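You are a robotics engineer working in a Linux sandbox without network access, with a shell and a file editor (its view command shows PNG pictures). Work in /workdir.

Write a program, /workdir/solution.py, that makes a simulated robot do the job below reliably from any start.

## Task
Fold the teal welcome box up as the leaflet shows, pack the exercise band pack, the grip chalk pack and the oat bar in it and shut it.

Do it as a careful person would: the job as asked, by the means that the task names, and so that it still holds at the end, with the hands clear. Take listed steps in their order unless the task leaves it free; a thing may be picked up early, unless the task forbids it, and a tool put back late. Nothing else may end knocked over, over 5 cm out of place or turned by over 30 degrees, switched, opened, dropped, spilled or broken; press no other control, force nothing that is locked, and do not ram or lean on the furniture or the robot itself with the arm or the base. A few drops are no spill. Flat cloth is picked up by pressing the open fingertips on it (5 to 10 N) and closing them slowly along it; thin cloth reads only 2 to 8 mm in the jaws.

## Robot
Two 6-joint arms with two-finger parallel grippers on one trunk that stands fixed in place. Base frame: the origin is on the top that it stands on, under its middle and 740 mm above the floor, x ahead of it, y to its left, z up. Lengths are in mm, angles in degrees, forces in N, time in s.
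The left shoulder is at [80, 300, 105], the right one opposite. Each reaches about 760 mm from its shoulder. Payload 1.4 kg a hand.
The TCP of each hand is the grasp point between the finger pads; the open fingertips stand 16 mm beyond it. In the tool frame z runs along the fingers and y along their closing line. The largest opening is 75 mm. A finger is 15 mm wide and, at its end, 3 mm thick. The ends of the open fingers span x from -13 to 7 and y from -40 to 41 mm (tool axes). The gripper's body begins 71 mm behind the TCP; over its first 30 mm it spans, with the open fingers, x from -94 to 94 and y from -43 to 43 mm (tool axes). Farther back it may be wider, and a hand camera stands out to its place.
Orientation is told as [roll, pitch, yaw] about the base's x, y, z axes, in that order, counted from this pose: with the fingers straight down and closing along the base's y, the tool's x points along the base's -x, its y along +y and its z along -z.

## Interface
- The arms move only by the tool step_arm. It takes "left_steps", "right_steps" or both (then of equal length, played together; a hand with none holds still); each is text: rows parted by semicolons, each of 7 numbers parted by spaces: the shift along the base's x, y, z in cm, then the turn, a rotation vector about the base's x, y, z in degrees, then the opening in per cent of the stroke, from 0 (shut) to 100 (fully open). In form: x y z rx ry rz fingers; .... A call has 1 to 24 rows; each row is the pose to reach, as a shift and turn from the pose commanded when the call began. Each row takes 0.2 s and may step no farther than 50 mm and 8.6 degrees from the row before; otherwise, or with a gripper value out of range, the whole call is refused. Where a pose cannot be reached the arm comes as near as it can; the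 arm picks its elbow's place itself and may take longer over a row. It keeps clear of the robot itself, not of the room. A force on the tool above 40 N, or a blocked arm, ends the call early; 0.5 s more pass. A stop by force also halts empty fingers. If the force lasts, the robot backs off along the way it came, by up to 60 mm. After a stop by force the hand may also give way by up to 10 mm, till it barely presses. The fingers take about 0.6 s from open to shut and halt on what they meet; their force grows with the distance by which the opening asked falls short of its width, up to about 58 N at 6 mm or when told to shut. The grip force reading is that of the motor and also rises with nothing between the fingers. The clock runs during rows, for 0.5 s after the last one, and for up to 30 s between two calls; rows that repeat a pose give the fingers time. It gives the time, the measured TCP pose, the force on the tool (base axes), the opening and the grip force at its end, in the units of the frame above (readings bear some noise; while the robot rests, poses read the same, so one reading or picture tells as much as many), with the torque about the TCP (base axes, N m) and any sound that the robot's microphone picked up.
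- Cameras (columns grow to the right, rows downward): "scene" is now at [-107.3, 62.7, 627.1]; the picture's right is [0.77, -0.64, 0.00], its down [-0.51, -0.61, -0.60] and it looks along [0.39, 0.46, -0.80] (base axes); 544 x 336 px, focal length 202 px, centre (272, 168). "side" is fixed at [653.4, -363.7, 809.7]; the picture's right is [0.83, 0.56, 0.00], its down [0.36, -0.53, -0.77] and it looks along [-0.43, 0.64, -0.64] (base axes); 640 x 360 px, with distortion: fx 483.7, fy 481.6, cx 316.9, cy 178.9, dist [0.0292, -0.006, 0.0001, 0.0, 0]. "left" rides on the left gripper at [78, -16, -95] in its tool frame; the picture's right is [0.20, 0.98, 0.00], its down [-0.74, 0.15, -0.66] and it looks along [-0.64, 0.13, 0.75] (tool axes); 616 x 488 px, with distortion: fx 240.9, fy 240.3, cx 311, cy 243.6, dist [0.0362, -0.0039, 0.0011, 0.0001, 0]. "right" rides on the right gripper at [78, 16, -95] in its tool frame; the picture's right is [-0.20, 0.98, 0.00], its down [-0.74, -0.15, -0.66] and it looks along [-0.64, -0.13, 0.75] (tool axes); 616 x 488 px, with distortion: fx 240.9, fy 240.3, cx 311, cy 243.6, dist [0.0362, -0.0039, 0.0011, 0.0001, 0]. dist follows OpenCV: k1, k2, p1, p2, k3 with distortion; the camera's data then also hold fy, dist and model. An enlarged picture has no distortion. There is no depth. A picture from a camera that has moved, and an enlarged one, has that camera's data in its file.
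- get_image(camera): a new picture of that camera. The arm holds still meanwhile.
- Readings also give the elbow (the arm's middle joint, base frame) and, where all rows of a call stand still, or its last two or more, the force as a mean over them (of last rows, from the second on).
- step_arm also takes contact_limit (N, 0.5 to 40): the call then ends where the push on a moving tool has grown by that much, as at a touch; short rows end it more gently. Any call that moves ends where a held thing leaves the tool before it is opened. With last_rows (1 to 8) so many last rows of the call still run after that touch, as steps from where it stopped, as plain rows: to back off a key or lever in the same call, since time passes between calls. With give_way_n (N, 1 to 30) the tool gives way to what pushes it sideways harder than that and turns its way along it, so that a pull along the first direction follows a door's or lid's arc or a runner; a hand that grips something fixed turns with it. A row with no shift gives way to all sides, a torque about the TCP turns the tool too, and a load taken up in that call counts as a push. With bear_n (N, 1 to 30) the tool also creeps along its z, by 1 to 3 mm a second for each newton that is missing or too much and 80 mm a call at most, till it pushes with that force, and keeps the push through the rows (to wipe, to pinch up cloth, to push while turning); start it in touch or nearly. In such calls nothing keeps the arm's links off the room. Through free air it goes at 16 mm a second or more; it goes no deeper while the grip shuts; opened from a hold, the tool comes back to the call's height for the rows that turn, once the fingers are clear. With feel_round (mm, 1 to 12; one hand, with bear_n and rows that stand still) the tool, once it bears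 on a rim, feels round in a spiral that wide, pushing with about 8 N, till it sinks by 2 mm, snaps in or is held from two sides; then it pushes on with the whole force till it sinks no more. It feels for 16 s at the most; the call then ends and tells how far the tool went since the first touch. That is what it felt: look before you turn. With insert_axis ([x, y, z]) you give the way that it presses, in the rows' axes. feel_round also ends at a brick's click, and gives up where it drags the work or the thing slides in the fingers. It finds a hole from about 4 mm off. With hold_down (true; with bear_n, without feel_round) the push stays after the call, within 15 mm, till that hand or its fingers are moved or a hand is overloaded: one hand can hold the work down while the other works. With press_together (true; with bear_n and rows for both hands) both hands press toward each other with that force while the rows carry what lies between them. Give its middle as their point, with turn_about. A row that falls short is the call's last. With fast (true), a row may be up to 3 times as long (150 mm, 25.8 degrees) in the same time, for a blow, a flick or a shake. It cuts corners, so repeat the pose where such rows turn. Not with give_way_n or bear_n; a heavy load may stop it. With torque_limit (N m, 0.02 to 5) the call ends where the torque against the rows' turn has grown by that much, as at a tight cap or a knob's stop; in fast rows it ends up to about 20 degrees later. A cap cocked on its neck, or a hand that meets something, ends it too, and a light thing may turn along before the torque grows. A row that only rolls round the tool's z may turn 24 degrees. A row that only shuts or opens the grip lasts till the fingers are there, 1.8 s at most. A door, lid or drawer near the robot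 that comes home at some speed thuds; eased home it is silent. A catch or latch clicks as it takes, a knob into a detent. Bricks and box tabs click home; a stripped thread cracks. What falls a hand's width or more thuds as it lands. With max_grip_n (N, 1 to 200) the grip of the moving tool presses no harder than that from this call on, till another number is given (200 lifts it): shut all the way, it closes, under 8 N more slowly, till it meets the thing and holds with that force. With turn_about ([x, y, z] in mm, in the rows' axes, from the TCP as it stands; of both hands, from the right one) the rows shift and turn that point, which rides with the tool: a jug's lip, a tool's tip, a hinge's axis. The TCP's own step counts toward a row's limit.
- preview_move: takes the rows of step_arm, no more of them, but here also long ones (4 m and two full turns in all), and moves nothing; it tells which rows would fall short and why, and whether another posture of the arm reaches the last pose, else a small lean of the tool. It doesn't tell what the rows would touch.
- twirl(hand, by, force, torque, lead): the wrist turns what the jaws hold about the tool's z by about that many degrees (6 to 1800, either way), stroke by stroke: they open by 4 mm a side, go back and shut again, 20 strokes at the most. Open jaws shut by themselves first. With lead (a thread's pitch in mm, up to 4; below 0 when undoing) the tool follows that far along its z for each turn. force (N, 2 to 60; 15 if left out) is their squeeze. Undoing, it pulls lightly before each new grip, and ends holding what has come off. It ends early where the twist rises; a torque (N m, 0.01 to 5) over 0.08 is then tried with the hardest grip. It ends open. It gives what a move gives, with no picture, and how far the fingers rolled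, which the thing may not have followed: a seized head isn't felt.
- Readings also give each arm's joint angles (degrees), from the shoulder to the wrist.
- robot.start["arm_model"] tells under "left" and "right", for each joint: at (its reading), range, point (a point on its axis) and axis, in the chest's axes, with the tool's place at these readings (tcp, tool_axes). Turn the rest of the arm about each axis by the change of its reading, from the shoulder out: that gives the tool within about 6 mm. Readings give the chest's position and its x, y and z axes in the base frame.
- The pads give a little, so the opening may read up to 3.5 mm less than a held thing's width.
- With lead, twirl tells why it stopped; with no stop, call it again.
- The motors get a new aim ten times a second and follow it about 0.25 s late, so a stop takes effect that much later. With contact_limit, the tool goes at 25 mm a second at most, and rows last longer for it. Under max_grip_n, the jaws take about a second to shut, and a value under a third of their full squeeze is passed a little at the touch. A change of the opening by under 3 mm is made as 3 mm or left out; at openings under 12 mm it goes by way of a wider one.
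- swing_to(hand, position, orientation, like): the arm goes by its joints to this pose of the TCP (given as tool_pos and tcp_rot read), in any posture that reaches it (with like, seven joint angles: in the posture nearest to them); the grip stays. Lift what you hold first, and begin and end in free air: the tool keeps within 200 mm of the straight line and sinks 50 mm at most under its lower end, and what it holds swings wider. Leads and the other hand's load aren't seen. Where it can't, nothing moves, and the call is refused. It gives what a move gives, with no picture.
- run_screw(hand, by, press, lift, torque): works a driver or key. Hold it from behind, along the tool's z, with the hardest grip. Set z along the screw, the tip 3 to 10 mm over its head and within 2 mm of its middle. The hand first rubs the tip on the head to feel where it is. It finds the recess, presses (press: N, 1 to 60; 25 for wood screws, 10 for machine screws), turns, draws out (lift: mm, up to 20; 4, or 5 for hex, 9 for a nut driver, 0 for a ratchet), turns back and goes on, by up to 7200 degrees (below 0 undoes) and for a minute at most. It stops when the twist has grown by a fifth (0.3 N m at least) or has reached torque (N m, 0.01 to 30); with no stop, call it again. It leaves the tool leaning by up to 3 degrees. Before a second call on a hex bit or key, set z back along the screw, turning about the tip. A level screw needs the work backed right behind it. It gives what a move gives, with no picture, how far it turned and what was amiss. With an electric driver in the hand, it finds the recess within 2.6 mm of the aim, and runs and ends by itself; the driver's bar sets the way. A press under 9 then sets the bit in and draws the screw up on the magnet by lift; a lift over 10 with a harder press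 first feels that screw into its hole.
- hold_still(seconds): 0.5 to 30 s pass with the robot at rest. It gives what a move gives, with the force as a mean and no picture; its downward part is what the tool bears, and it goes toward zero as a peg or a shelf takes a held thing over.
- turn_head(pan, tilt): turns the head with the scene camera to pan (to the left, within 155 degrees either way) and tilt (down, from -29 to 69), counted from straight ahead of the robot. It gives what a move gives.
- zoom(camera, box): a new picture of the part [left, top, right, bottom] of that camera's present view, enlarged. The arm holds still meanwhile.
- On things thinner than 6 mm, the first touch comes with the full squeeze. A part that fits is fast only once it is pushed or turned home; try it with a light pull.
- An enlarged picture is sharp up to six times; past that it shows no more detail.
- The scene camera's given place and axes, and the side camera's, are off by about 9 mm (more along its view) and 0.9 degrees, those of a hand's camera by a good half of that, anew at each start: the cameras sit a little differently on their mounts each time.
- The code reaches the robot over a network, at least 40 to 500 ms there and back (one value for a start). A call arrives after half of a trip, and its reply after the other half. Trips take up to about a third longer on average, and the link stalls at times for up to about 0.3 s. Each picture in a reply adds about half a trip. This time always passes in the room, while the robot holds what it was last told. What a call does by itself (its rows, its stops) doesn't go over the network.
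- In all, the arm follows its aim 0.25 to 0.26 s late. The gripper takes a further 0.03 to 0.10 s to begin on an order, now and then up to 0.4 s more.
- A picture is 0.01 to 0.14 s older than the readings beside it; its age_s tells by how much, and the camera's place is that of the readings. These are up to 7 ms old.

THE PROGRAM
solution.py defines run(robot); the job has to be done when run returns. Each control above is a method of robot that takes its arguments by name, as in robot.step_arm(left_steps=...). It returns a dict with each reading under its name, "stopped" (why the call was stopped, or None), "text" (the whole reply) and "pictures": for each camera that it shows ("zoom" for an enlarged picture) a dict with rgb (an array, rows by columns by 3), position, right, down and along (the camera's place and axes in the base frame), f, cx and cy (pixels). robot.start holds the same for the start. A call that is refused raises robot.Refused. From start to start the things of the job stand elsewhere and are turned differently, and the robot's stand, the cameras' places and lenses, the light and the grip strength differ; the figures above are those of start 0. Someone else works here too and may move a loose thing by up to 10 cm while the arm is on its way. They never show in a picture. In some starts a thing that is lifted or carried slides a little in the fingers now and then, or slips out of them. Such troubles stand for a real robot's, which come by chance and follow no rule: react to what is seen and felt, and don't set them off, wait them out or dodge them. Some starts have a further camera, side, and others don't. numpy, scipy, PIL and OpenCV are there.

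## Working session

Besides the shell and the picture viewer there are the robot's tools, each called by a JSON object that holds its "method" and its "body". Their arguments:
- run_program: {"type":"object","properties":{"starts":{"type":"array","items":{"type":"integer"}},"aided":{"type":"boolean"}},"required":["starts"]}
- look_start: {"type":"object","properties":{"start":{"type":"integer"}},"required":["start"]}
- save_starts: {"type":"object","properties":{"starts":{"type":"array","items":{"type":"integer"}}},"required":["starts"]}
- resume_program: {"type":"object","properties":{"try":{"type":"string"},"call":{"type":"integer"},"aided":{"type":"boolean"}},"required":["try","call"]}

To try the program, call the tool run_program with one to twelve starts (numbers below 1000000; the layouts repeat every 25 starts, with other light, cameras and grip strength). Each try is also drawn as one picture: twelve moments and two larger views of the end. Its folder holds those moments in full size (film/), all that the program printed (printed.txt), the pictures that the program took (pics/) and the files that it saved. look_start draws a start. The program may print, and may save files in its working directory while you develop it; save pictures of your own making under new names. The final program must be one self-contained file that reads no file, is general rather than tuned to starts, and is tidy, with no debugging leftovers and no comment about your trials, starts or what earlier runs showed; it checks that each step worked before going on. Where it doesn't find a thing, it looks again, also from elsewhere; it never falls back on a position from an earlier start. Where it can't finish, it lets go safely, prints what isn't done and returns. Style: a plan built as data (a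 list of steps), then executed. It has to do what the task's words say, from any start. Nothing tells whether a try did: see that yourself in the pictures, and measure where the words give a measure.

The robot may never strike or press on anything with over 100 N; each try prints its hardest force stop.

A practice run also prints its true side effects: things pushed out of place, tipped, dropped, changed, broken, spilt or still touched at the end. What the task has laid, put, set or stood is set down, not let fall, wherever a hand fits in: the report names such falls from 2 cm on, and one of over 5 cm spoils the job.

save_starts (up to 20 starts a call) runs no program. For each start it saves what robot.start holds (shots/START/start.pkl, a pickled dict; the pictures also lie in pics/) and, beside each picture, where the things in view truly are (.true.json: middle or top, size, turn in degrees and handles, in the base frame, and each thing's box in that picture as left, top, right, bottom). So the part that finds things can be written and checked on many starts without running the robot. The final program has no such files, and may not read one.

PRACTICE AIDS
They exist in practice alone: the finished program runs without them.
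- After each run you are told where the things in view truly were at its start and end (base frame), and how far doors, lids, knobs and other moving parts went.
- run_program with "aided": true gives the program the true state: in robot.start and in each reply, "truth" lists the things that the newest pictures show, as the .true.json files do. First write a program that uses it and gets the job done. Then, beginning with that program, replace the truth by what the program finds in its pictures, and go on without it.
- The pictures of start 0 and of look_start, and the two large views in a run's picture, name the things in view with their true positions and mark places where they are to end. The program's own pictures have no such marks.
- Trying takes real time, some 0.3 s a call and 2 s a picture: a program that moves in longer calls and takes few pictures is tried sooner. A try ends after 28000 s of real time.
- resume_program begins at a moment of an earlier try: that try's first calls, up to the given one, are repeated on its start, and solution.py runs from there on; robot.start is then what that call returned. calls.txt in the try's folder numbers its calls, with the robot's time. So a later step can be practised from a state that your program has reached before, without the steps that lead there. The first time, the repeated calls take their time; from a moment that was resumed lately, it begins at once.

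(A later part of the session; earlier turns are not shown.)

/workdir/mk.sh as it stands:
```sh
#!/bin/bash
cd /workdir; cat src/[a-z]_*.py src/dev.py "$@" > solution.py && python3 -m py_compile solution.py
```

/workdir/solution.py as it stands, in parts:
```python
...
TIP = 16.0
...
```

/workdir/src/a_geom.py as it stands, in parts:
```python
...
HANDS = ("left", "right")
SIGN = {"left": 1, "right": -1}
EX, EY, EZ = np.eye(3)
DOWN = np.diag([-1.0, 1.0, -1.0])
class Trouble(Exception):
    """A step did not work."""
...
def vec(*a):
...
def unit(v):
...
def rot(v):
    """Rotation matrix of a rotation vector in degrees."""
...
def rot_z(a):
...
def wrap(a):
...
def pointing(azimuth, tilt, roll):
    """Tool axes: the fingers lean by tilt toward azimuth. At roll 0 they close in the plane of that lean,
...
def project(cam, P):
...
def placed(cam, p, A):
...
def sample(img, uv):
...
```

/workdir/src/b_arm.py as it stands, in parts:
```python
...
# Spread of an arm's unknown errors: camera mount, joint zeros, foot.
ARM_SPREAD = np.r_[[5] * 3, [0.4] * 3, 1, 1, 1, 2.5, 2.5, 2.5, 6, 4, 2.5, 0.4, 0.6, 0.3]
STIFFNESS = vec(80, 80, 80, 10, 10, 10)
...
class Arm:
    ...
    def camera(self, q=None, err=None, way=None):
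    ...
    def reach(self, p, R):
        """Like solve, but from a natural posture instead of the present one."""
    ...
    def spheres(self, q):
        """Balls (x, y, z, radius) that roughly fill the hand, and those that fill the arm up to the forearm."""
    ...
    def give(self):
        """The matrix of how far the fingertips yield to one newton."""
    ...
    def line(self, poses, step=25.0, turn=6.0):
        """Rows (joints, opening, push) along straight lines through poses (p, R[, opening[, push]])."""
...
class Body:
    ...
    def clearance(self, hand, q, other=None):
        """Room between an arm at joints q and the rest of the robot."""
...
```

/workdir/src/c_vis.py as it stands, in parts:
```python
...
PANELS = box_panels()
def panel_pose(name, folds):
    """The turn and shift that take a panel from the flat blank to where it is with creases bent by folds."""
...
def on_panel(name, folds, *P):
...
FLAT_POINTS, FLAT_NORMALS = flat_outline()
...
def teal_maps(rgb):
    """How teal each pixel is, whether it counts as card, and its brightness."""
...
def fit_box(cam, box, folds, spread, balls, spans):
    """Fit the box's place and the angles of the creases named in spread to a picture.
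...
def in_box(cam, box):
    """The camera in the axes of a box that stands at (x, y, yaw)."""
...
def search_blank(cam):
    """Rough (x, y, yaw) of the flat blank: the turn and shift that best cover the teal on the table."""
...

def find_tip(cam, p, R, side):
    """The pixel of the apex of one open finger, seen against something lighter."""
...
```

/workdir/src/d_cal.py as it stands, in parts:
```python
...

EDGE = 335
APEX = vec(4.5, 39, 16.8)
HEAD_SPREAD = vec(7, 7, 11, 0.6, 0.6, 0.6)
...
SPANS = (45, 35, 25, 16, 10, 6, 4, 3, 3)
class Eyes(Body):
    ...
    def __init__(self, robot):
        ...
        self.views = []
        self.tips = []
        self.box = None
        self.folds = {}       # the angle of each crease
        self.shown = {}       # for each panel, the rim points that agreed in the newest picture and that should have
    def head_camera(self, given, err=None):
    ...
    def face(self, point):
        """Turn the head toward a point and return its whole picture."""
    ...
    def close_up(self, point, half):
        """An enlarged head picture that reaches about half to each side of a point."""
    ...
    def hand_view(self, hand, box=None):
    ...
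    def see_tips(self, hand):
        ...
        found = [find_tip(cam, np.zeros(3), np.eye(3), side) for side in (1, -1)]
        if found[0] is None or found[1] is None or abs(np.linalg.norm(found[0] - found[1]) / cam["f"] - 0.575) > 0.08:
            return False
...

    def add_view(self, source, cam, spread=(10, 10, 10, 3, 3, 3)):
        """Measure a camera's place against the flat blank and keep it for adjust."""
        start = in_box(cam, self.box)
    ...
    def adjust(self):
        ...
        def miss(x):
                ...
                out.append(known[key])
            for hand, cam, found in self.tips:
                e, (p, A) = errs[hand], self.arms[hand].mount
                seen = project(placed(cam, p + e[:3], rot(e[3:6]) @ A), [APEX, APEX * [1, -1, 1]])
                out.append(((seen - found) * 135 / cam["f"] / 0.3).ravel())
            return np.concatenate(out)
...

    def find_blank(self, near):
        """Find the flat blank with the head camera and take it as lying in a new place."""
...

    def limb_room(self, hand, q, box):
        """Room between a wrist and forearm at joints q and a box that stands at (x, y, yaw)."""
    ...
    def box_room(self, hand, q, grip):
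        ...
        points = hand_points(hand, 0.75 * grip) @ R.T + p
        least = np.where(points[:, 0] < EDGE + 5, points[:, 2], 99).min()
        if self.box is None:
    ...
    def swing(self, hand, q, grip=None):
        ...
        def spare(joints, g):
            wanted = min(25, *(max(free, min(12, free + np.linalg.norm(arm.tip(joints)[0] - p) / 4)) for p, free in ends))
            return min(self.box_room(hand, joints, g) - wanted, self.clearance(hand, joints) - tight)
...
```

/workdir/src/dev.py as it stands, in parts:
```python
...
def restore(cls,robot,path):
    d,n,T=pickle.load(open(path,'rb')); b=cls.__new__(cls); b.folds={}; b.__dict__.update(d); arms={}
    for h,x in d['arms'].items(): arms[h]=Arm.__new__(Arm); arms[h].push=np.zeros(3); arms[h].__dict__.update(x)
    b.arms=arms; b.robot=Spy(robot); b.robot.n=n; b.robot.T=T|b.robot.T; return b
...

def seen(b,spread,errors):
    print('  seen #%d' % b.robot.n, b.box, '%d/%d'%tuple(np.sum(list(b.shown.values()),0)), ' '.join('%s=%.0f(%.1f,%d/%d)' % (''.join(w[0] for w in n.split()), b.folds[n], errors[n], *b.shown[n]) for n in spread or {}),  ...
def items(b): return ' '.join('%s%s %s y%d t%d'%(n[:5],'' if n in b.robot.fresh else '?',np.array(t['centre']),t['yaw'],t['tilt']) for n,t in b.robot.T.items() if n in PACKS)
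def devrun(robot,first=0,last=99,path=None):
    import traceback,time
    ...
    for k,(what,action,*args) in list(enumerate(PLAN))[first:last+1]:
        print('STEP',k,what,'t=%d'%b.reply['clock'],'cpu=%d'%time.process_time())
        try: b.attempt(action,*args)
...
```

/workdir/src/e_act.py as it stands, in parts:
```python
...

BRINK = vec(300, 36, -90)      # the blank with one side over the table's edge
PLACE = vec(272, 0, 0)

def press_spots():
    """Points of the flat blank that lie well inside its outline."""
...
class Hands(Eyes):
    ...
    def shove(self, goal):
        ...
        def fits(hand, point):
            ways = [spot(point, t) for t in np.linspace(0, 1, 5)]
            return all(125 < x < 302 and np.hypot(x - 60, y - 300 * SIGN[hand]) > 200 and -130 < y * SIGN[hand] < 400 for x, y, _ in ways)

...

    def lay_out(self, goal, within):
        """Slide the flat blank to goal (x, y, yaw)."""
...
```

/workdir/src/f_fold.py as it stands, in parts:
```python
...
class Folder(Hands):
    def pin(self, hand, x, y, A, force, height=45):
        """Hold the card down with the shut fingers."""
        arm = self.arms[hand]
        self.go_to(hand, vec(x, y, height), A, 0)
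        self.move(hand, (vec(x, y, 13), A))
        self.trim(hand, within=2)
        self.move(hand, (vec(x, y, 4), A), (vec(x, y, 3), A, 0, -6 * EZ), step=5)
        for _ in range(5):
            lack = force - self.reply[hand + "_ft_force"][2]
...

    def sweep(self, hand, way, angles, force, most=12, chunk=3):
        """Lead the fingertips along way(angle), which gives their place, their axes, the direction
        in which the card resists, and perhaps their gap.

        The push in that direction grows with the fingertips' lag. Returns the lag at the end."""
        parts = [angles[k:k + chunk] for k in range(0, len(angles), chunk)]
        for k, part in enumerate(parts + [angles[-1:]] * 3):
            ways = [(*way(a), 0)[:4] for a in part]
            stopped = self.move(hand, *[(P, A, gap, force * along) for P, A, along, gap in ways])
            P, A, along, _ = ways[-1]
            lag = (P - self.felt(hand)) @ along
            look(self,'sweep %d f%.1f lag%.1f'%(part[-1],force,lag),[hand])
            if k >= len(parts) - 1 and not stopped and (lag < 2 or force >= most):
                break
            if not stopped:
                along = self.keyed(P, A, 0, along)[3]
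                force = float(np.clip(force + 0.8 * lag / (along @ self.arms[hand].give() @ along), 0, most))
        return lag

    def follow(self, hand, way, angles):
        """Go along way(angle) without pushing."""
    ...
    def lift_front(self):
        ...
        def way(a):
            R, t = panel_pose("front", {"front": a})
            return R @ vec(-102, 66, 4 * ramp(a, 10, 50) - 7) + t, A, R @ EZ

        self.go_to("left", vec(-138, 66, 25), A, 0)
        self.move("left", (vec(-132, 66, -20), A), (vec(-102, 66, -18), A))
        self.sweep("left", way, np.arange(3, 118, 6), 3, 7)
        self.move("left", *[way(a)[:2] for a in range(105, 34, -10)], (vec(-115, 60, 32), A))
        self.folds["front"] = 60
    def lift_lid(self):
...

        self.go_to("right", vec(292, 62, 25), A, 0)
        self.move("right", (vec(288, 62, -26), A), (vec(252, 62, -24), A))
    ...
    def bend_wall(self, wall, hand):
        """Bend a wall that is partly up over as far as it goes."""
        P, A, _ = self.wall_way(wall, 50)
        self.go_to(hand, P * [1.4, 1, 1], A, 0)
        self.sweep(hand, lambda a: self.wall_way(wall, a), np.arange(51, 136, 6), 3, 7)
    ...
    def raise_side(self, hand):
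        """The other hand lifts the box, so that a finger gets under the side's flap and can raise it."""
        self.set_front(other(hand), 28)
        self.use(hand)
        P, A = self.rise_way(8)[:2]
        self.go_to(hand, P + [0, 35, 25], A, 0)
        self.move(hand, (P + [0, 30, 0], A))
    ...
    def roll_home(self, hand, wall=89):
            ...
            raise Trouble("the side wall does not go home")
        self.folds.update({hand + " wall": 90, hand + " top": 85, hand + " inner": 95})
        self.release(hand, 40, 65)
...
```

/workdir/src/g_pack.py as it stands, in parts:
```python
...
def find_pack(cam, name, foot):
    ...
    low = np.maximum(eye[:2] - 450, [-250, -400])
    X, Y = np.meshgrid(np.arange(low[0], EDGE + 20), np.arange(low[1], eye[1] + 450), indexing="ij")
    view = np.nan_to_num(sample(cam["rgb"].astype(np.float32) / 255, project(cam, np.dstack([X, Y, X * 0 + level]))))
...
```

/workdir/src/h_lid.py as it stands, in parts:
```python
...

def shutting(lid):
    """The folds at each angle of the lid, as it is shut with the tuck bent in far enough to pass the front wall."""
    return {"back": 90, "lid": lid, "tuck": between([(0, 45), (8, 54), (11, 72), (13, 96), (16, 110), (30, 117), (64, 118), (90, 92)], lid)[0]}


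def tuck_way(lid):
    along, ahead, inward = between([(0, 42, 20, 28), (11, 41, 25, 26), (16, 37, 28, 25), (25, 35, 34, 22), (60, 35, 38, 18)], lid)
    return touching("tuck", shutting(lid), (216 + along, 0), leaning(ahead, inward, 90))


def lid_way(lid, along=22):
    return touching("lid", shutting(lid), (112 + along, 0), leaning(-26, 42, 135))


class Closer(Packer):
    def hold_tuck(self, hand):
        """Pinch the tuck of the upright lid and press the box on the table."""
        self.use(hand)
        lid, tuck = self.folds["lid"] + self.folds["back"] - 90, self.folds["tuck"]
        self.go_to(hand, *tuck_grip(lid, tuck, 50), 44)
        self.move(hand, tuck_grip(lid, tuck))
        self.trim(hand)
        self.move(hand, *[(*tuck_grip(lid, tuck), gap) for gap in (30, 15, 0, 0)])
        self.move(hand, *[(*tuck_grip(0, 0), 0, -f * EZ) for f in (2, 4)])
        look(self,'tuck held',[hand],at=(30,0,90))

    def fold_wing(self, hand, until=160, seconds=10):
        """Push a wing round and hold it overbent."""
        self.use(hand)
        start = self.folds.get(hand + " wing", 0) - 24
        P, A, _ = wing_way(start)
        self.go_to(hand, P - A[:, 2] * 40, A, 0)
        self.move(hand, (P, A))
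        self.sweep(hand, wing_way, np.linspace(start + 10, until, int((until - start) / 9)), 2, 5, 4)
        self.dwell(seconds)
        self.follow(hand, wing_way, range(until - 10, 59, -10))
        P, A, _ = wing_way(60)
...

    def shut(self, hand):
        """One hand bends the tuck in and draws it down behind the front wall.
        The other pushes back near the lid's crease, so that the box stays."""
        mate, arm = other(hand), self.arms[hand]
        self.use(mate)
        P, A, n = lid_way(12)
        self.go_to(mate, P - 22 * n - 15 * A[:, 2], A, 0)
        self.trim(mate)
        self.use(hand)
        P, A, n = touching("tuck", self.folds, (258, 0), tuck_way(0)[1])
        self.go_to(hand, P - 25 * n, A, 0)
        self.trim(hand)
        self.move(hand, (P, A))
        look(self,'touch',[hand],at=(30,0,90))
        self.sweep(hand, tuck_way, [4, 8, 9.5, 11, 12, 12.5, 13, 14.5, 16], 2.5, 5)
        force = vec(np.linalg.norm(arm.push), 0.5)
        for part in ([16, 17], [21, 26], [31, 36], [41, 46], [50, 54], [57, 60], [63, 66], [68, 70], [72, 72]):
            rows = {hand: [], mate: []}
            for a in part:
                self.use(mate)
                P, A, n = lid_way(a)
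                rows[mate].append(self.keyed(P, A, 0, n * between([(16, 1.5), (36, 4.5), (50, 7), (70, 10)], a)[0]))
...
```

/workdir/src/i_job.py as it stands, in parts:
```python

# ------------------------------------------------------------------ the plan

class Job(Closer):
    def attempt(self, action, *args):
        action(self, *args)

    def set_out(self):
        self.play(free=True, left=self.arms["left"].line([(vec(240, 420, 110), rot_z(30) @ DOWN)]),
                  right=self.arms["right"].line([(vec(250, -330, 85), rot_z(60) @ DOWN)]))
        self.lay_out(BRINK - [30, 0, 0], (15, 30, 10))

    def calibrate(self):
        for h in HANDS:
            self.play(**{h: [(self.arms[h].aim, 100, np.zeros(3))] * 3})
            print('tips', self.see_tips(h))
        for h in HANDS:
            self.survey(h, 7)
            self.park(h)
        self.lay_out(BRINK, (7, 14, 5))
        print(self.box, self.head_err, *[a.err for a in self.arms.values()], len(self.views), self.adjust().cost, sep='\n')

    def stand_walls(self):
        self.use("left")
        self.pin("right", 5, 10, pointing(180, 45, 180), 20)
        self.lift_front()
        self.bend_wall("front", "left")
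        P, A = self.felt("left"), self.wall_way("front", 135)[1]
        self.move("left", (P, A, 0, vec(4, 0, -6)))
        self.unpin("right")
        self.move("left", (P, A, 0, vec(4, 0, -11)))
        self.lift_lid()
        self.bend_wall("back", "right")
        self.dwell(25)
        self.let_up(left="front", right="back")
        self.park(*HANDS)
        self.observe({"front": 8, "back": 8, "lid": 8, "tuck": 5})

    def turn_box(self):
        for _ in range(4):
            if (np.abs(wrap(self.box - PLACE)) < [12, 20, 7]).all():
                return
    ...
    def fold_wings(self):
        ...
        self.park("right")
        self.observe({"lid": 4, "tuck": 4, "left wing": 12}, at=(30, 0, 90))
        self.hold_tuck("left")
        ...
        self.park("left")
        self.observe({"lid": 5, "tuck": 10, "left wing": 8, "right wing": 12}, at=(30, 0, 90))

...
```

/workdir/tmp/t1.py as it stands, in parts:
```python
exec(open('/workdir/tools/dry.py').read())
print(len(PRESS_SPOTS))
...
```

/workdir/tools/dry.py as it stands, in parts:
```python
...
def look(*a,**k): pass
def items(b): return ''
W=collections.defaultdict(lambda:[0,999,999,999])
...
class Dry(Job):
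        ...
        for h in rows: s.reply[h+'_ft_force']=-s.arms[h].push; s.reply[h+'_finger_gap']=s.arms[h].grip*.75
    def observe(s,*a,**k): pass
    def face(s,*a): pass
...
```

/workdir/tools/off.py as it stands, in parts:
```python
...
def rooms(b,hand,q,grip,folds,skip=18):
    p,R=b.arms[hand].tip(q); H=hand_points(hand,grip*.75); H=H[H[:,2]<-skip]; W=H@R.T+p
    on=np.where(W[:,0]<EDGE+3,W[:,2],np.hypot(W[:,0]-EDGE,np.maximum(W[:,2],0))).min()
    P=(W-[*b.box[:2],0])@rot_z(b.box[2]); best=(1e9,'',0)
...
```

```bash
cd /workdir; PYTHONPATH=tools python3 - <<'EOF'
from ed import *
sub('ARM_SPREAD = np.r_[[5] * 3, [0.4] * 3, 1, 1, 1, 2.5, 2.5, 2.5, 6, 4, 2.5, 0.4, 0.6, 0.3]','ARM_SPREAD = np.r_[[4.5] * 3, [0.4] * 3, 0.7, 0.7, 0.7, 2.2, 2, 2.5, 8, 2.5, 2.5, 0.4, 0.7, 0.3]')
sub('''def find_tip(cam, p, R, side):''','''def search_box(cam, box, folds):
    """Rough (x, y, yaw) of a partly folded box that has been moved: where its silhouette best covers the teal."""
    card = teal_maps(cam["rgb"])[1].astype(np.uint8)
    outlines = [np.array([on_panel(name, folds, *p, 1.5) for p in panel[3]]) for name, panel in PANELS.items()]

    def overlap(place):
        shape, view = np.zeros_like(card), in_box(cam, place)
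        for outline in outlines:
            cv2.fillPoly(shape, [np.round(project(view, outline) - 0.5).astype(np.int32)], 1)
        return (shape & card).sum() / ((shape | card).sum() + 1)

    for step, turn in ((45, 20), (20, 12), (9, 5), (4, 2)):
        box = max((box + vec(*k) * [step, step, turn] for k in product(range(-2, 3), repeat=3)), key=overlap)
    return box


def find_edge(cam):
    """The x of the table's far edge, where the colour steps along most of a line; or None."""
    xs = np.arange(240.0, 460)
    X, Y = np.meshgrid(xs, np.arange(-400.0, 401, 10), indexing="ij")
    uv = project(cam, np.dstack([X, Y, X * 0]))
    light = np.log(sample(cv2.GaussianBlur(cam["rgb"].astype(np.float32), (0, 0), 0.6), uv) + 8)
    light[sample(cv2.dilate(teal_maps(cam["rgb"])[1], np.ones((5, 5))), uv) > 0] = np.nan
    step = np.ma.median(np.ma.masked_invalid(np.linalg.norm(light[10:] - light[:-10], axis=2)), axis=1).filled(0)
    step = np.convolve(step, np.ones(7) / 7, "same")
    return xs[5 + step.argmax()] if step.max() > 0.3 else None


def find_tip(cam, p, R, side):''')
sub('EDGE = 335\n','')
sub('''        self.tips = []
        self.box = None
''','''        self.tips = {}        # for each hand, its camera and the pixels of its fingertips in several pictures
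        self.edge = None      # the x of the table's far edge
        self.leeway = 40      # the room that a swing keeps
        self.box = None
''')
cut('        if found[0] is None or found[1] is None or abs(','\n    def add_view','''        if found[0] is not None and found[1] is not None and abs(np.linalg.norm(found[0] - found[1]) / cam["f"] - 0.575) < 0.08:
            del cam["rgb"]
            self.tips.setdefault(hand, (cam, []))[1].append(found)
''')
sub('''            for hand, cam, found in self.tips:''','''            for hand, (cam, found) in self.tips.items():''')
sub('''out.append(((seen - found) * 135''','''out.append(((seen - np.median(found, 0)) * 135''')
cut('    def find_blank','    def limb_room','''    def find_blank(self):
        """Find the flat blank and the table's edge with the head camera, and take the blank as lying in a new place."""
        near = vec(170, 200, 0) if self.box is None else vec(200, self.box[1] / 2, 0)
        for point in (near, vec(200, 150, 0), vec(200, -50, 0), vec(150, 350, 0)):
            cam = self.face(point)
            box = search_blank(cam)
            if box is None:
                continue
            self.box = box
            self.places.append(box)
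            if not self.add_view("scene", self.close_up(self.to_base(50, 0, 0), 330)):
                self.places.pop()
                continue
            self.adjust()
            self.edge = find_edge(placed(cam, *self.head_camera(self.head))) or self.edge
            if self.edge:
                return
        raise Trouble("the flat box and the table's edge are not to be seen")

    def observe(self, spread=None, guesses=({},), place=(8, 8, 3), at=(30, 0, 25), half=270):
        """Measure the box's place, and the creases named in spread, with the head camera.

        Each guess gives angles from which a fit starts; the fit that agrees best with the picture is taken."""
        balls = np.vstack([part for arm in self.arms.values() for part in arm.spheres(arm.q)])
        box, spread = self.box, {"box": place, **(spread or {})}
        for _ in range(3):
            cam = self.close_up(rot_z(box[2]) @ at + [*box[:2], 0], half)
            fits = [fit_box(cam, box, {**self.folds, **guess}, spread, balls, SPANS[2:]) for guess in guesses]
            fit = max(fits, key=lambda fit: np.sum(list(fit[3].values()), 0) @ [1.85, -0.85])
            agree, due = np.sum(list(fit[3].values()), 0)
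            seen(self, fit, spread, fits)
            if agree > max(25, 0.45 * due):
                self.box, self.folds, _, self.shown = fit
                return
            box = search_box(self.face(vec(*box[:2], 30)), box, {**self.folds, **guesses[0]})
        raise Trouble("the box is not to be seen as it should be")

    def postures(self, hand, count):
        """A number of well spread postures of an arm from which its camera sees much of the flat blank."""
        arm, rng = self.arms[hand], np.random.default_rng(SIGN[hand] + 7)
        outline = FLAT_POINTS @ rot_z(self.box[2]).T + [*self.box[:2], 0]
        good = []
        for _ in range(4000):
            p = rng.uniform([170, -130, 60], [340, 190, 170]) * [1, SIGN[hand], 1]
            R = pointing(rng.uniform(-190, 40) * SIGN[hand], rng.uniform(0, 62), rng.uniform(-180, 180))
            cam = placed(arm.lens, p + R @ arm.mount[0], R @ arm.mount[1])
            u, v = project(cam, outline).T
            if ((u > 0) & (u < 2 * cam["cx"]) & (v > 0) & (v < cam["cy"] + 15)).sum() < 130 or cam["position"][2] < 100:
                continue
            q, miss = arm.reach(p + R[:, 2] * TIP, R)
            if miss < 0.5 and np.minimum(q - arm.lo, arm.hi - q).min() > 3 and min(self.clearance(hand, q), self.box_room(hand, q, 100)) > 45:
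                good.append(q)
            if len(good) >= 80:
                break
        chosen = good[:1]
        while len(chosen) < min(count, len(good)):
            chosen.append(max(good, key=lambda q: min(np.linalg.norm((q - c) * [1.5, 1.5, 1, 1.5, 1.5, 0.7]) for c in chosen)))
        return chosen

    def survey(self, hand, count=12):
        """Look at the flat blank, and at the fingertips, from many postures of one arm."""
        arm, chosen, taken = self.arms[hand], self.postures(hand, count), 0
        while chosen:
            q = chosen.pop(int(np.argmin([np.abs(c - arm.aim).max() for c in chosen])))
            if self.swing(hand, q, 100) is None and self.add_view(hand, self.hand_view(hand)):
                taken += 1
                if len(self.tips.get(hand, ((), ()))[1]) < 5:
                    self.see_tips(hand)
                if taken == 3:
                    self.adjust()
        if taken < 7 or hand not in self.tips:
            raise Trouble(f"the {hand} hand's camera does not show the flat box and the fingertips")
        self.adjust()

''')
sub('points[:, 0] < EDGE + 5','points[:, 0] < (self.edge or np.inf) + 8'); sub('wanted = min(25, *(max','wanted = min(self.leeway, *(max')
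cut('BRINK = vec(300','def press_spots','')
sub('all(125 < x < 302 and','all(125 < x < self.edge - 33 and')
cut('    def lay_out',None,'''    def lay_out(self, inside, within):
        """Slide the flat blank till it lies along the table's edge, with its middle so far inside of it."""
        for _ in range(12):
            self.find_blank()
            way = vec(self.edge - inside, 36, -90) - self.box
            way[2] = wrap(way[2])
            print(self.box, self.edge, self.robot.angles()[:40])
            if (np.abs(way) < within).all():
                return
            if not any(self.shove(self.box + way * part) for part in (1.1, 1, 0.8, 0.6, 0.4, 0.2)):
                break
            self.park(*HANDS)
        raise Trouble("the flat box does not slide into place")
''')
sub('np.arange(low[0], EDGE + 20)','np.arange(low[0], eye[0] + 450)')
cut('def seen(b','def items','''def seen(b,fit,spread,fits):
    box,folds,errors,shown=fit
    print('  seen #%d' % b.robot.n, box, '%d/%d'%tuple(np.sum(list(shown.values()),0)), ' '.join('%s=%.0f(%.1f,%d/%d)' % (''.join(w[0] for w in n.split()), folds[n], errors[n], *shown[n]) for n in list(spread)[1:]), [int(np.sum(list(f[3].values()), 0) @ [1.85, -0.85]) for f in fits] if len(fits)>1 else '', '|', b.robot.angles())
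''')
sub("b.folds={}; b.__dict__.update(d); arms={}","b.folds={}; b.edge=338; b.leeway=25; b.__dict__.update(d); arms={}"); sub("arms[h].__dict__.update(x)","arms[h].__dict__.update(x); arms[h].err=arms[h].err[:18]")
EOF
sed -i 's/on=np.where(W\[:,0\]<EDGE+3/EDGE=338; on=np.where(W[:,0]<EDGE+3/' tools/off.py; grep -n "EDGE\|BRINK\|PLACE" src/[a-z]_*.py;  python3 tools/step.py 062 1,3,8,9 6,7 'roll 1[4-8]|squeeze|press|SOUND' 100
```

```text
src/i_job.py:12:        self.lay_out(BRINK - [30, 0, 0], (15, 30, 10))
src/i_job.py:21:        self.lay_out(BRINK, (7, 14, 5))
src/i_job.py:42:            if (np.abs(wrap(self.box - PLACE)) < [12, 20, 7]).all():
src/i_job.py:44:            self.carry(PLACE)
== 062_start1
roll 149 #241 l[-7.9 72.4 18.3] F[-0.6 1.7 2.1] g35.3
roll 164 #244 l[-5.6 78.4 14.5] F[-2.7 1. 5.6] g22.0
roll 180 #245 l[-5.9 83.3 13.5] F[-2.9 2.5 4.1] g11.0
squeeze 0 #246 l[-5.8 83.7 13.8] F[0.4 2.8 1.2] g8.4
SOUND 254 heard: click, click
press #256 l[-3.1 79.8 58.6] F[-1.6 -1.9 20.3] g0.0
roll 149 #283 r[-11.8 76.5 16.8] F[-0.6 1. -0.4] g35.7
roll 164 #284 r[-10. 80.6 14.7] F[-1.7 -2.7 6.4] g22.4
roll 180 #285 r[-9.9 85.2 14.2] F[-2. 2.5 4.6] g10.6
squeeze 0 #286 r[-10.4 86.1 13.7] F[-1.5 3.1 2.2] g8.4
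SOUND 294 heard: click, click
press #299 r[-5.4 82.5 57.2] F[-2.8 -0.5 23.2] g0.0
== 062_start3
roll 149 #237 l[-7.3 74.4 17.4] F[-0.2 2. 0.5] g35.4
roll 164 #238 l[-4.6 80.1 11.4] F[0.7 -3.3 1. ] g22.1
roll 180 #239 l[-6.4 85.7 10.1] F[1.4 -1.8 -0.1] g9.7
squeeze 0 #240 l[-6.8 86. 10.8] F[-1.3 3.2 0.1] g8.5
SOUND 250 heard: click, click
press #252 l[-1.7 81.2 59.8] F[-1.1 0. 17.7] g0.0
roll 149 #279 r[-7.3 71.1 18.9] F[-1. 3. 1.7] g35.4
roll 164 #280 r[-6.1 77.5 17.8] F[-2.3 -1.5 5.4] g20.0
roll 180 #281 r[-4.4 81.2 15.5] F[-0.7 1.1 1.4] g10.6
squeeze 0 #282 r[-5.5 82.3 15.3] F[-0.7 3. 0.9] g8.5
SOUND 293 heard: click, click
press #295 r[-2.3 82. 59.2] F[-1.8 -0.1 17.8] g0.0
== 062_start8
roll 149 #252 l[-6.6 77.3 18.1] F[-1.2 2.8 0. ] g33.7
roll 164 #255 l[-4.4 81.7 16.6] F[-2.3 1.9 6.6] g21.7
roll 180 #256 l[-4.3 86.7 15.9] F[-3.8 2.7 3.8] g10.1
squeeze 0 #257 l[-4.4 87.5 15.4] F[-2.6 4.1 1.8] g8.5
SOUND 267 heard: click, click
press #269 l[-4. 85. 56.9] F[-2.9 -1.4 19.2] g0.0
roll 149 #296 r[-6.7 68.3 22.8] F[0.2 2.5 0.9] g35.3
roll 164 #297 r[-5.7 73.9 19.7] F[-1.6 -2. 4.9] g22.9
roll 180 #298 r[-6.5 77. 19.6] F[-2. 3.1 4.9] g14.4
squeeze 0 #299 r[-5.1 81. 19.2] F[-0.4 1.3 3.4] g8.7
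SOUND 310 heard: click, click
press #312 r[-3.2 82.6 60. ] F[0.1 -0.7 19.3] g0.0
== 062_start9
roll 149 #246 l[-7.9 74.4 16.8] F[-0.4 2.3 0.5] g36.2
roll 164 #247 l[-6.5 80.5 15.3] F[-1.5 -0.9 5.7] g20.2
roll 180 #248 l[-6.7 83.9 14. ] F[-2.7 3.5 5.4] g10.6
squeeze 0 #249 l[-7. 84.9 13.7] F[-1.1 5.1 1.8] g8.5
SOUND 260 heard: click, click
press #262 l[-6.9 80. 58.4] F[-0.1 0.3 18.8] g0.0
roll 149 #288 r[-8.2 74.2 18.3] F[-0. 1.9 0.5] g35.4
roll 164 #291 r[-8.3 79.5 9.7] F[-0.9 8.4 6.1] g19.8
roll 180 #292 r[-7.9 85.2 7.3] F[0.5 -1.4 0.6] g9.8
squeeze 0 #293 r[-9.8 86.7 6.7] F[-0.3 3.5 0.8] g8.3
SOUND 304 heard: click, click
press #306 r[-8.1 82. 57.9] F[0.4 -0.2 18.8] g0.0
```

```bash
cd /workdir; PYTHONPATH=tools python3 - <<'EOF'
from ed import *
cut('    def sweep(self','    def follow','''    def sweep(self, hand, way, angles, force, most=12, chunk=3, gap=lambda a: 0, bias=lambda a: 0):
        """Lead the fingertips along way(angle), which gives their place, their axes and the direction in which the card resists.

        The push in that direction grows with the fingertips' lag; bias(angle) is added to it. Returns the push at the end."""
        parts = [angles[k:k + chunk] for k in range(0, len(angles), chunk)]
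        for k, part in enumerate(parts + [angles[-1:]] * 3):
            stopped = self.move(hand, *[(P, A, gap(a), force * along + bias(a)) for a in part for P, A, along in [way(a)]])
            P, A, along = way(part[-1])
            lag = (P - self.felt(hand)) @ along
            look(self,'sweep %d f%.1f lag%.1f'%(part[-1],force,lag),[hand])
            if k >= len(parts) - 1 and not stopped and (lag < 2 or force >= most):
                break
            if not stopped:
                along = self.keyed(P, A, 0, along)[3]
                force = float(np.clip(force + 0.8 * lag / (along @ self.arms[hand].give() @ along), 0, most))
        return force

''')
cut('    def sweep(self','    def follow','''    def sweep(self, hand, way, angles, force, most=12, chunk=3):
        """Lead the fingertips along way(angle), which gives their place, their axes, the direction
        in which the card resists, and perhaps their gap and a steady push.

        The push in that direction grows with the fingertips' lag. Returns that push at the end."""
        parts = [angles[k:k + chunk] for k in range(0, len(angles), chunk)]
        for k, part in enumerate(parts + [angles[-1:]] * 3):
            ways = [(*way(a), 0, 0)[:5] for a in part]
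            stopped = self.move(hand, *[(P, A, gap, force * along + steady) for P, A, along, gap, steady in ways])
            P, A, along = ways[-1][:3]
            lag = (P - self.felt(hand)) @ along
            look(self,'sweep %d f%.1f lag%.1f'%(part[-1],force,lag),[hand])
            if k >= len(parts) - 1 and not stopped and (lag < 2 or force >= most):
                break
            if not stopped:
                along = self.keyed(P, A, 0, along)[3]
                force = float(np.clip(force + 0.8 * lag / (along @ self.arms[hand].give() @ along), 0, most))
        return force

''')
sub('''    def pin(self, hand, x, y, A, force, height=45):
        """Hold the card down with the shut fingers."""
        arm = self.arms[hand]
        self.go_to(hand, vec(x, y, height), A, 0)
        self.move(hand, (vec(x, y, 13), A))
        self.trim(hand, within=2)
        self.move(hand, (vec(x, y, 4), A), (vec(x, y, 3), A, 0, -6 * EZ), step=5)
''','''    def pin(self, hand, P, A, force):
        """Hold the card down at P with the shut fingers."""
        arm = self.arms[hand]
        self.use(hand)
        self.go_to(hand, P + 42 * EZ, A, 0)
        self.move(hand, (P + 10 * EZ, A))
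        self.trim(hand)
        self.move(hand, (P + EZ, A), (P, A, 0, -6 * EZ), step=5)
''')
sub('''            return R @ vec(-102, 66, 4 * ramp(a, 10, 50) - 7) + t, A, R @ EZ

        self.go_to("left", vec(-138, 66, 25), A, 0)
        self.move("left", (vec(-132, 66, -20), A), (vec(-102, 66, -18), A))
        self.sweep("left", way, np.arange(3, 118, 6), 3, 7)
''','''            return R @ vec(-93 - 8 * ramp(a, 30, 70), 66, -3 - 11 * ramp(a, 30, 0)) + t, A, R @ EZ

        self.use("left")
        self.go_to("left", vec(-138, 66, 25), A, 0)
        self.move("left", (vec(-132, 66, -20), A), (vec(-93, 66, -21), A))
        look(self,'under',['left'])
        self.sweep("left", way, np.arange(3, 118, 6), 3, 8)
''')
sub('''        self.go_to("right", vec(292, 62, 25), A, 0)''','''        self.use("left")
        self.go_to("right", vec(292, 62, 25), A, 0)''')
sub('''        P, A, _ = self.wall_way(wall, 50)
''','''        self.use("left")
        P, A, _ = self.wall_way(wall, 50)
''')
sub('''        self.set_front(other(hand), 28)
''','''        self.set_front(other(hand), 32)
''')
sub('''        P, A = self.rise_way(8)[:2]
''','''        P, A = self.rise_way(9)[:2]
''')
cut('''        self.folds.update({hand + " wall": 90, hand + " top": 85''',None,'''        self.folds.update({hand + " wall": 90, hand + " top": 80, hand + " inner": 100})

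    def seat_side(self, hand):
        """Slide the gently shut jaws down the side wall, which draws its tabs into their slots, and let go."""
        self.use(hand)
        key = self.felt(hand), leaning(33, 0, 180)
        for force in (8, 15, 22):
            self.move(hand, (*key, 0, -force * EZ), max_grip_n=13)
            look(self,'seat %d'%force,[hand])
        self.move(hand, (self.felt(hand), key[1], 0, -5 * EZ))
        self.move(hand, *[(self.felt(hand), key[1], 14, -3 * EZ)] * 2, max_grip_n=200)
        look(self,'ajar',[hand])
        self.release(hand, 40, 65)
        look(self,'let go',[hand])

    def press_side(self, hand):
        """Press on the top of a side wall till its tabs click home, which also squares the box."""
        self.use(hand)
        A, P = leaning(22, 0, 90), vec(0, 83, 61)
        self.go_to(hand, P + [-12, 0, 29], A, 0)
        self.move(hand, (P + 9 * EZ, A))
        self.trim(hand)
        look(self,'above',[hand])
        for force in (4, 9, 15, 21, 27):
            astray = (P - self.felt(hand)) * [1, 1, 0]
            self.move(hand, (P, A, 0, 0.4 * astray - force * EZ), step=5)
            look(self,'press %d'%force,[hand])
            if force >= 15 and self.heard.count("click") >= 2:
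                break
        self.unpin(hand, 35)
''')
cut('def shutting(lid)','class Closer','''def shutting(lid):
    """The folds at each angle of the lid, as it is shut with the tuck bent in far enough to pass the front wall."""
    return {"back": 90, "lid": lid, "tuck": between([(0, 45), (8, 54), (11, 72), (13, 96), (16, 112), (19, 116)], lid)[0]}


CORNER_Y = -20


def jaw_axes(turn):
    """Axes of jaws that close across the lid's creases, with the line from the far to the near fingertip turned so far down."""
    return rot(-EY * turn) @ leaning(0, 30, 90)


def tuck_way(lid):
    """The near finger on the tuck, and the far one coming to lie behind the lid."""
    along, turn, gap = between([(0, 42, 14, 60), (11, 41, 10, 60), (16, 38, 4, 52), (19, 38, 2, 43), (40, 38, 16, 42), (72, 38, 40, 44)], lid)
    R, t = panel_pose("tuck", shutting(lid))
    A = jaw_axes(turn)
    return R @ vec(216 + along, CORNER_Y, 0) + t + rot(-EY * turn) @ vec(gap / 2, 0, 3), A, R @ EZ, gap


def corner_way(lid):
    """The corner of lid and tuck in the jaws, which push it toward the lid's hinge and so keep the tuck bent."""
    P, A, _, gap = tuck_way(lid)
    inward = unit((on_panel("lid", {"back": 90}, 112.2, 0, 1.5) - P) * [1, 0, 1])
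    return P, A, np.cross(EY, inward), gap, 6.5 * inward


def lid_way(lid):
    """The far finger presses the lid shut, while the near one swings clear of the front wall."""
    turn, gap = between([(72, 40, 44), (73, 28, 48), (74, 14, 57), (76, 4, 62), (90, 4, 62)], lid)
    R, t = panel_pose("lid", {"back": 90, "lid": lid})
    return R @ vec(178, CORNER_Y, 0) + t - rot(-EY * turn) @ vec(gap / 2, 0, -3), jaw_axes(turn), R @ EZ, gap


''')
cut('    def shut(self, hand)',None,'''    def shut(self, hand):
        """One hand pins the box by a side wall. The other bends the tuck in, takes the corner of lid and tuck
        between its jaws and leads the tuck down behind the front wall."""
        mate = other(hand)
        self.pin(mate, vec(-22, 84, 62), pointing(-90, 40, 0), 22)
        look(self,'pinned',[mate])
        self.observe({"lid": 4, "tuck": 8}, at=(30, 0, 90))
        self.use(hand)
        P, A, n, gap = tuck_way(0)
        P = P + on_panel("tuck", self.folds, 258, 0, 0) - on_panel("tuck", shutting(0), 258, 0, 0)
        self.go_to(hand, P - 25 * n, A, gap)
        self.trim(hand)
        self.move(hand, (P, A))
        look(self,'touch',[hand],at=(30,0,90))
        self.sweep(hand, tuck_way, [4, 8, 9.5, 11, 12, 12.5, 13, 14.5, 16], 2.5, 5.5)
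        force = self.sweep(hand, corner_way, [17, 18, 19, 25, 31, 37, 43, 49, 55, 60, 64, 68, 72], 2, 7)
        self.sweep(hand, lid_way, [72, 73, 74, 76, 82, 88, 92, 93], force + 1, 10, 4)
        self.dwell(10)
        self.unpin(hand)
        self.unpin(mate)
''')
open('src/i_job.py','w').write('''

# ------------------------------------------------------------------ the plan

def either(*creases, angles):
    """Guesses in which each crease takes each of the angles."""
    return [dict(zip(creases, values)) for values in product(angles, repeat=len(creases))]


def side_guesses(hand):
    """The states of a side: rolled home, standing on its tabs, sprung open, half rolled, raised and flat."""
    return [{hand + " wall": wall, hand + " top": top, hand + " inner": inner}
            for wall, top, inner in ((90, 88, 92), (90, 70, 108), (52, 51, 60), (50, 40, 15), (45, 0, 0), (0, 0, 0))]


class Job(Closer):
    def attempt(self, action, *args):
        action(self, *args)

    def require(self, least, *creases):
        for name in creases:
            if self.folds.get(name, 0) < least:
                raise Trouble(f"the {name} is not folded far enough")

    def clear_view(self):
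        self.play(free=True, left=self.arms["left"].line([(vec(240, 420, 110), rot_z(30) @ DOWN)]),
                  right=self.arms["right"].line([(vec(250, -330, 85), rot_z(60) @ DOWN)]))

    def measure(self, hand):
        self.views = [view for view in self.views if view[0] != hand]
        self.lay_out(70, (15, 30, 10))
        self.survey(hand)
        self.park(hand)
        self.find_blank()
        print(hand, len(self.views), 'moved', self.places[-1] - self.places[-2], 'cost %.0f' % self.adjust().cost, self.arms[hand].err, self.robot.angles())
        if (np.abs(self.places[-1] - self.places[-2]) > (1.5, 1.5, 0.4)).any():
            raise Trouble("the flat box moved while it was measured")

    def see_walls(self):
        self.observe({"front": 10, "back": 10, "lid": 8, "tuck": 5}, either("front", "back", angles=(75, 40, 0)))

    def stand_walls(self):
        self.leeway = 25
        if self.folds:
            self.see_walls()
        if max(self.folds.values(), default=0) < 20:
            self.lay_out(38, (6, 14, 5))
        self.pin("right", vec(5, -10, 3), mirrored(pointing(180, 45, 180), -1), 20)
        if self.folds.get("front", 0) < 40:
            self.lift_front()
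            self.observe({"front": 10}, either("front", angles=(60, 30, 0)))
            self.require(40, "front")
        self.bend_wall("front", "left")
        P, A = self.felt("left"), self.wall_way("front", 135)[1]
        self.move("left", (P, A, 0, vec(4, 0, -6)))
        self.unpin("right")
        self.move("left", (P, A, 0, vec(4, 0, -11)))
        if self.folds.get("back", 0) < 40:
            self.lift_lid()
            self.observe({"back": 10, "lid": 5, "tuck": 3}, either("back", angles=(60, 30, 0)))
            self.require(40, "back")
        self.bend_wall("back", "right")
        self.dwell(25)
        self.let_up(left="front", right="back")
        self.park(*HANDS)
        self.see_walls()
        self.require(66, "front", "back")

    def bring_box(self, inside):
        """Bring the box before the robot with its front wall toward it, and its middle so far inside the table's edge."""
        goal = vec(self.edge - inside, 0, 0)
        for _ in range(4):
            if (np.abs(wrap(self.box - goal)) < [10, 20, 7]).all():
                return
            self.carry(goal)
            self.face(self.to_base(30, 0, 0))
            self.observe({"front": 5, "back": 5, "lid": 3, "tuck": 3}, place=(15, 15, 6))
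        raise Trouble("the box does not come into place")

    def see_ears(self, hand):
        ears = [f"{hand} {wall} ear" for wall in ("back", "front")]
        self.observe({"front": 4, "back": 4, **dict.fromkeys(ears, 12)}, either(*ears, angles=(88, 45, 0)))
        return ears

    def fold_ears(self, hand):
        self.bring_box(67)
        self.pin(other(hand), vec(0, 30, 3), pointing(-90, 28, -90), 18)
        for wall in ("back", "front"):
            self.see_ears(hand)
            if self.folds[f"{hand} {wall} ear"] < 78:
                self.fold_ear(wall, hand)
        self.park(hand)
        self.unpin(other(hand))
        self.park(other(hand))
        self.require(78, *self.see_ears(hand))

    def see_side(self, hand):
        self.observe({"front": 4, "back": 4, "lid": 3, hand + " wall": 6, hand + " top": 8, hand + " inner": 8}, side_guesses(hand))

    def close_side(self, hand):
        mate = other(hand)
        self.heard = ""
        self.bring_box(67)
        self.hold_front(mate)
        self.set_front(mate, 0, 6)
        self.observe({"front": 3, "back": 3})
        self.raise_side(hand)
        self.roll_half(hand)
        if self.folds.get(mate + " wall", 0) > 80:
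            self.roll_home(hand)
        else:
            self.ease_side(hand)
            self.release(mate)
            self.folds.update({"front": 83, hand + " wall": 80, hand + " top": 66, hand + " inner": 22})
            self.observe({"front": 4, "back": 4, "lid": 3})
            self.hold_back(mate)
            self.roll_home(hand, 74)
        self.seat_side(hand)
        self.release(mate, 46, 70)
        self.park(mate)
        self.see_side(hand)
        self.require(80, hand + " wall")
        self.press_side(hand)
        self.park(hand)
        self.see_side(hand)
        if self.heard.count("click") < 2:
            raise Trouble("the side wall's tabs did not click home")

    def put_in(self, name):
        floor = 3 + sum(PACKS[n][0][2] for n in list(PACKS)[:list(PACKS).index(name)])
        if self.pick(name) is None and self.pick(name) is None:
            raise Trouble("not picked")
        print(items(self))
        self.observe()
        if not self.stow(name, floor):
            raise Trouble("not stowed")

    def see_lid(self, *creases):
        self.observe({"lid": 4, "tuck": 4, **dict.fromkeys(creases, 12)}, either(*creases, angles=(90, 45, 0)), at=(30, 0, 90))

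    def fold_wings(self):
        self.park("left")
        self.face(self.to_base(30, 0, 80))
        print(items(self))
        for hand in HANDS:
            self.see_lid("left wing", "right wing")
            if self.folds[hand + " wing"] < 78:
                self.hold_tuck(other(hand))
                self.fold_wing(hand)
                self.park(hand)
                self.release(other(hand), 44, 50)
                self.park(other(hand))
        self.see_lid("left wing", "right wing")
        self.require(78, "left wing", "right wing")

    def fold_tuck(self):
        self.hold_tuck("left")
        self.crease_tuck("left")
        self.park("left")
        self.see_lid("tuck")
        self.require(40, "tuck")

    def shut_lid(self):
        self.shut("left")
        self.folds.update(lid=50, tuck=60)
        self.park(*HANDS)
        self.observe({"lid": 10, "tuck": 10}, [{"lid": 90, "tuck": 90}, {"lid": 50, "tuck": 62}, {"lid": 10, "tuck": 62}], at=(0, 0, 50), half=200)
        self.require(84, "lid")


PLAN = [("clear the view", Job.clear_view),
        *[(f"measure the {h} arm on the flat box", Job.measure, h) for h in HANDS],
        ("stand the front and back walls up", Job.stand_walls),
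        *[(f"fold the {h} ears in", Job.fold_ears, h) for h in HANDS],
        *[(f"roll the {h} wall over", Job.close_side, h) for h in HANDS],
        ("draw the box nearer", Job.bring_box, 90),
        *[(f"pack the {name}", Job.put_in, name) for name in PACKS],
        ("fold the wings in", Job.fold_wings),
        ("fold the tuck in", Job.fold_tuck),
        ("shut the lid", Job.shut_lid)]
''')
EOF
cat > tmp/w.py <<'EOF'
exec(open('/workdir/tools/dry.py').read())
b=saved('061_start0/s11.pkl',Dry); b.box=vec(250,0,0); print(b.folds)
base={**b.folds,'left wing':90,'right wing':90}
b.use('right'); span(b,'right',(vec(-22,84,62),pointing(-90,40,0),0),[{**base,**shutting(l)} for l in (0,30,60,90)])
b.use('left')
for way,ls in ((tuck_way,(0,8,11,13,16)),(corner_way,(19,31,43,55,64,72)),(lid_way,(72,73,74,76,82,92))):
    for l in ls:
        w=way(l); print(l,end=' '); span(b,'left',(w[0],w[1],w[3]),[{**base,**shutting(l),**({'tuck':180-l-8} if way is lid_way and l>72 else {})}],skip=-1)
EOF
python3 tmp/w.py
```

```text
{'front': np.float64(89.82623130690581), 'back': np.float64(91.17507211427377), 'lid': np.float64(-0.3045856003296975), 'tuck': np.float64(45.82109583071666), 'left back ear': np.float64(92.58985156938918), 'left front ear': np.float64(96.85146937387978), 'right back ear': np.float64(95.17851532062339), 'right front ear': np.float64(95.35083286491697), 'left wall': 90, 'left top': 85, 'left inner': 95, 'right wall': 90, 'right top': 85, 'right inner': 95, 'left wing': np.float64(101.16144890659977), 'right wing': np.float64(95.82884574204338)}
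r [-22  84  62] q [ 27 -11 135  32  56  33]  clr85 T75 18 15 15 19
0 l [ 54 -20 204] q [ 50   9  77  63  81 -40]  clr79 T193 -1(tu@7,-33,-5)
8 l [ 33 -20 192] q [ 52   7  82  62  80 -37]  clr74 T182 -1(tu@7,-32,0)
11 l [ 23 -20 176] q [ 53   6  87  59  80 -36]  clr70 T167 -1(tu@7,-32,0)
13 l [ 20 -20 156] q [ 52   6  91  56  78 -36]  clr60 T148 -0(tu@7,-28,0)
16 l [ 20 -20 142] q [ 51   8  92  56  75 -36]  clr52 T137 -0(tu@7,-26,0)
19 l [ 14 -20 136] q [ 51   8  93  56  73 -35]  clr48 T131 -0(tu@7,-21,0)
31 l [ -1 -20 124] q [ 56   1 104  46  82 -33]  clr43 T117 -0(tu@7,-21,0)
43 l [-13 -20 110] q [ 62  -3 113  37  91 -32]  clr36 T99 -0(tu@7,-21,0)
55 l [-21 -20  94] q [ 68  -6 123  27 101 -32]  clr36 T80 -0(tu@7,-21,0)
64 l [-24 -20  82] q [ 73  -7 129  19 109 -32]  clr40 T65 -0(tu@7,-21,0)
72 l [-26 -20  70] q [ 76  -6 134  10 116 -34]  clr43 T52 -0(tu@7,-22,0)
72 l [-27 -20  70] q [ 76  -6 134  10 116 -34]  clr43 T51 -0(li@7,22,0)
73 l [-31 -20  72] q [ 71  -5 128  21 103 -30]  clr38 T56 -1(tu@7,-24,0)
74 l [-37 -20  75] q [ 64  -3 120  32  89 -28]  clr35 T64 -0(li@7,28,0)
76 l [-41 -20  78] q [ 60   1 114  39  79 -27]  clr32 T72 -0(li@7,31,0)
82 l [-42 -20  71] q [ 60   1 116  37  79 -27]  clr32 T65 -1(li@7,31,0)
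92 l [-43 -20  60] q [ 60   1 118  34  79 -27]  clr29 T54 -1(li@7,31,0)
```

```bash
cd /workdir; PYTHONPATH=tools python3 - <<'EOF'
from ed import *
sub("def devrun(robot,first=0,last=99,path=None):","def devrun(robot,first=0,last=99,path=None,verbose=()):")
sub("        print('STEP',k,what","        Spy.verbose=k in verbose; print('STEP',k,what")
EOF
sed -i 's/    def observe(s,\*a,\*\*k): pass/    def observe(s,spread=None,*a,**k):\n        for n in spread or {}: s.folds.setdefault(n,0)\n    def lay_out(s,*a): pass/' tools/dry.py
cat > tmp/w2.py <<'EOF'
exec(open('/workdir/tools/dry.py').read())
b=saved('061_start0/s1.pkl',Dry); b.box=vec(300,36,-90); b.folds={}
class H(str):
    def count(s,x): return 2
Dry.heard=property(lambda s:H(),lambda s,v:None)
Dry.spot_pack=lambda s,n: vec(60,560,100)
Dry.holds=lambda s,n: True
for k,(what,action,*args) in list(enumerate(PLAN))[3:]:
    try: action(b,*args); e=''
    except Trouble as x: e=str(x)
    print(k,what,b.box,e); report()
EOF
time python3 tmp/w2.py 2>&1 | cut -c1-420
```

```text
3 stand the front and back walls up [300.  36. -90.] 
    lift_front<stand_walls:l miss0 clr23 limb132 ; bend_wall<stand_walls:l miss0 clr13 limb96 ; stand_walls:l miss0 clr13 limb145 ; unpin<stand_walls:r miss0 clr11 limb132 ; bend_wall<stand_walls:r miss0 clr34 limb-12 ; let_up<stand_walls:r miss0 clr34 limb-19 ; park<stand_walls:l miss0 clr16 limb197 ; park<stand_walls:r miss0 clr22 limb145
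4 fold the left ears in [271.   0.   0.] 
    park<carry:r miss0 clr22 limb141 ; fold_ear<fold_ears:l miss0 clr7 limb25 ; park<fold_ears:l miss0 clr16 limb146 ; park<fold_ears:r miss0 clr22 limb79
5 fold the right ears in [271.   0.   0.] 
    pin<fold_ears:l miss0 clr26 limb-2 ; fold_ear<fold_ears:r miss0 clr7 limb39 ; park<fold_ears:r miss0 clr22 limb169 ; unpin<fold_ears:l miss0 clr157 limb-2 ; park<fold_ears:l miss0 clr16 limb50
6 roll the left wall over [271.   0.   0.] 
    raise_side<close_side:l miss0 clr17 limb115 ; park<close_side:r miss0 clr22 limb160 ; park<close_side:l miss0 clr16 limb85
7 roll the right wall over [271.   0.   0.] 
    hold_front<close_side:l miss0 clr20 limb24 ; roll_home<close_side:r miss0 clr10 limb63 ; seat_side<close_side:r miss0 clr21 limb65 ; release<seat_side:r miss0 clr21 limb65 ; park<close_side:l miss0 clr16 limb93 ; park<close_side:r miss0 clr22 limb118
8 draw the box nearer [248.   0.   0.] 
    carry<bring_box:l miss0 clr25 limb48 ; park<carry:l miss0 clr16 limb87
  touch [ 60. 560.  -0.] [ 60. 560.  -0.]
  shut 0.0 0.0

9 pack the exercise band pack [248.   0.   0.] 
    pick<put_in:l miss0 clr-0 limb230 ; stow<put_in:l miss0 clr43 limb-8
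10 pack the grip chalk pack [248.   0.   0.] the left arm does not reach [ 60. 560.  40.]
    
11 pack the oat bar [248.   0.   0.] the left arm does not reach [ 60. 560.  40.]
    

12 fold the wings in [248.   0.   0.] 
    park<fold_wings:l miss0 clr16 limb61 ; fold_wing<fold_wings:l miss0 clr22 limb102 ; park<fold_wings:r miss0 clr22 limb201 ; hold_tuck<fold_wings:l miss0 clr24 limb141
13 fold the tuck in [248.   0.   0.] 
    hold_tuck<fold_tuck:l miss0 clr24 limb141 ; park<fold_tuck:l miss0 clr16 limb151
14 shut the lid [248.   0.   0.] the lid is not folded far enough
    pin<shut:r miss0 clr22 limb76 ; shut<shut_lid:l miss0 clr24 limb33 ; park<shut_lid:l miss0 clr16 limb189 ; park<shut_lid:r miss0 clr22 limb192
real	0m30.719s
user	0m30.732s
sys	0m0.179s
```

```bash
cd /workdir; cat > exp/full.py <<'EOF'
def run(robot):
    devrun(robot, verbose=(6, 7, 14))
EOF
./mk.sh exp/full.py
```

```text
(no output)
```

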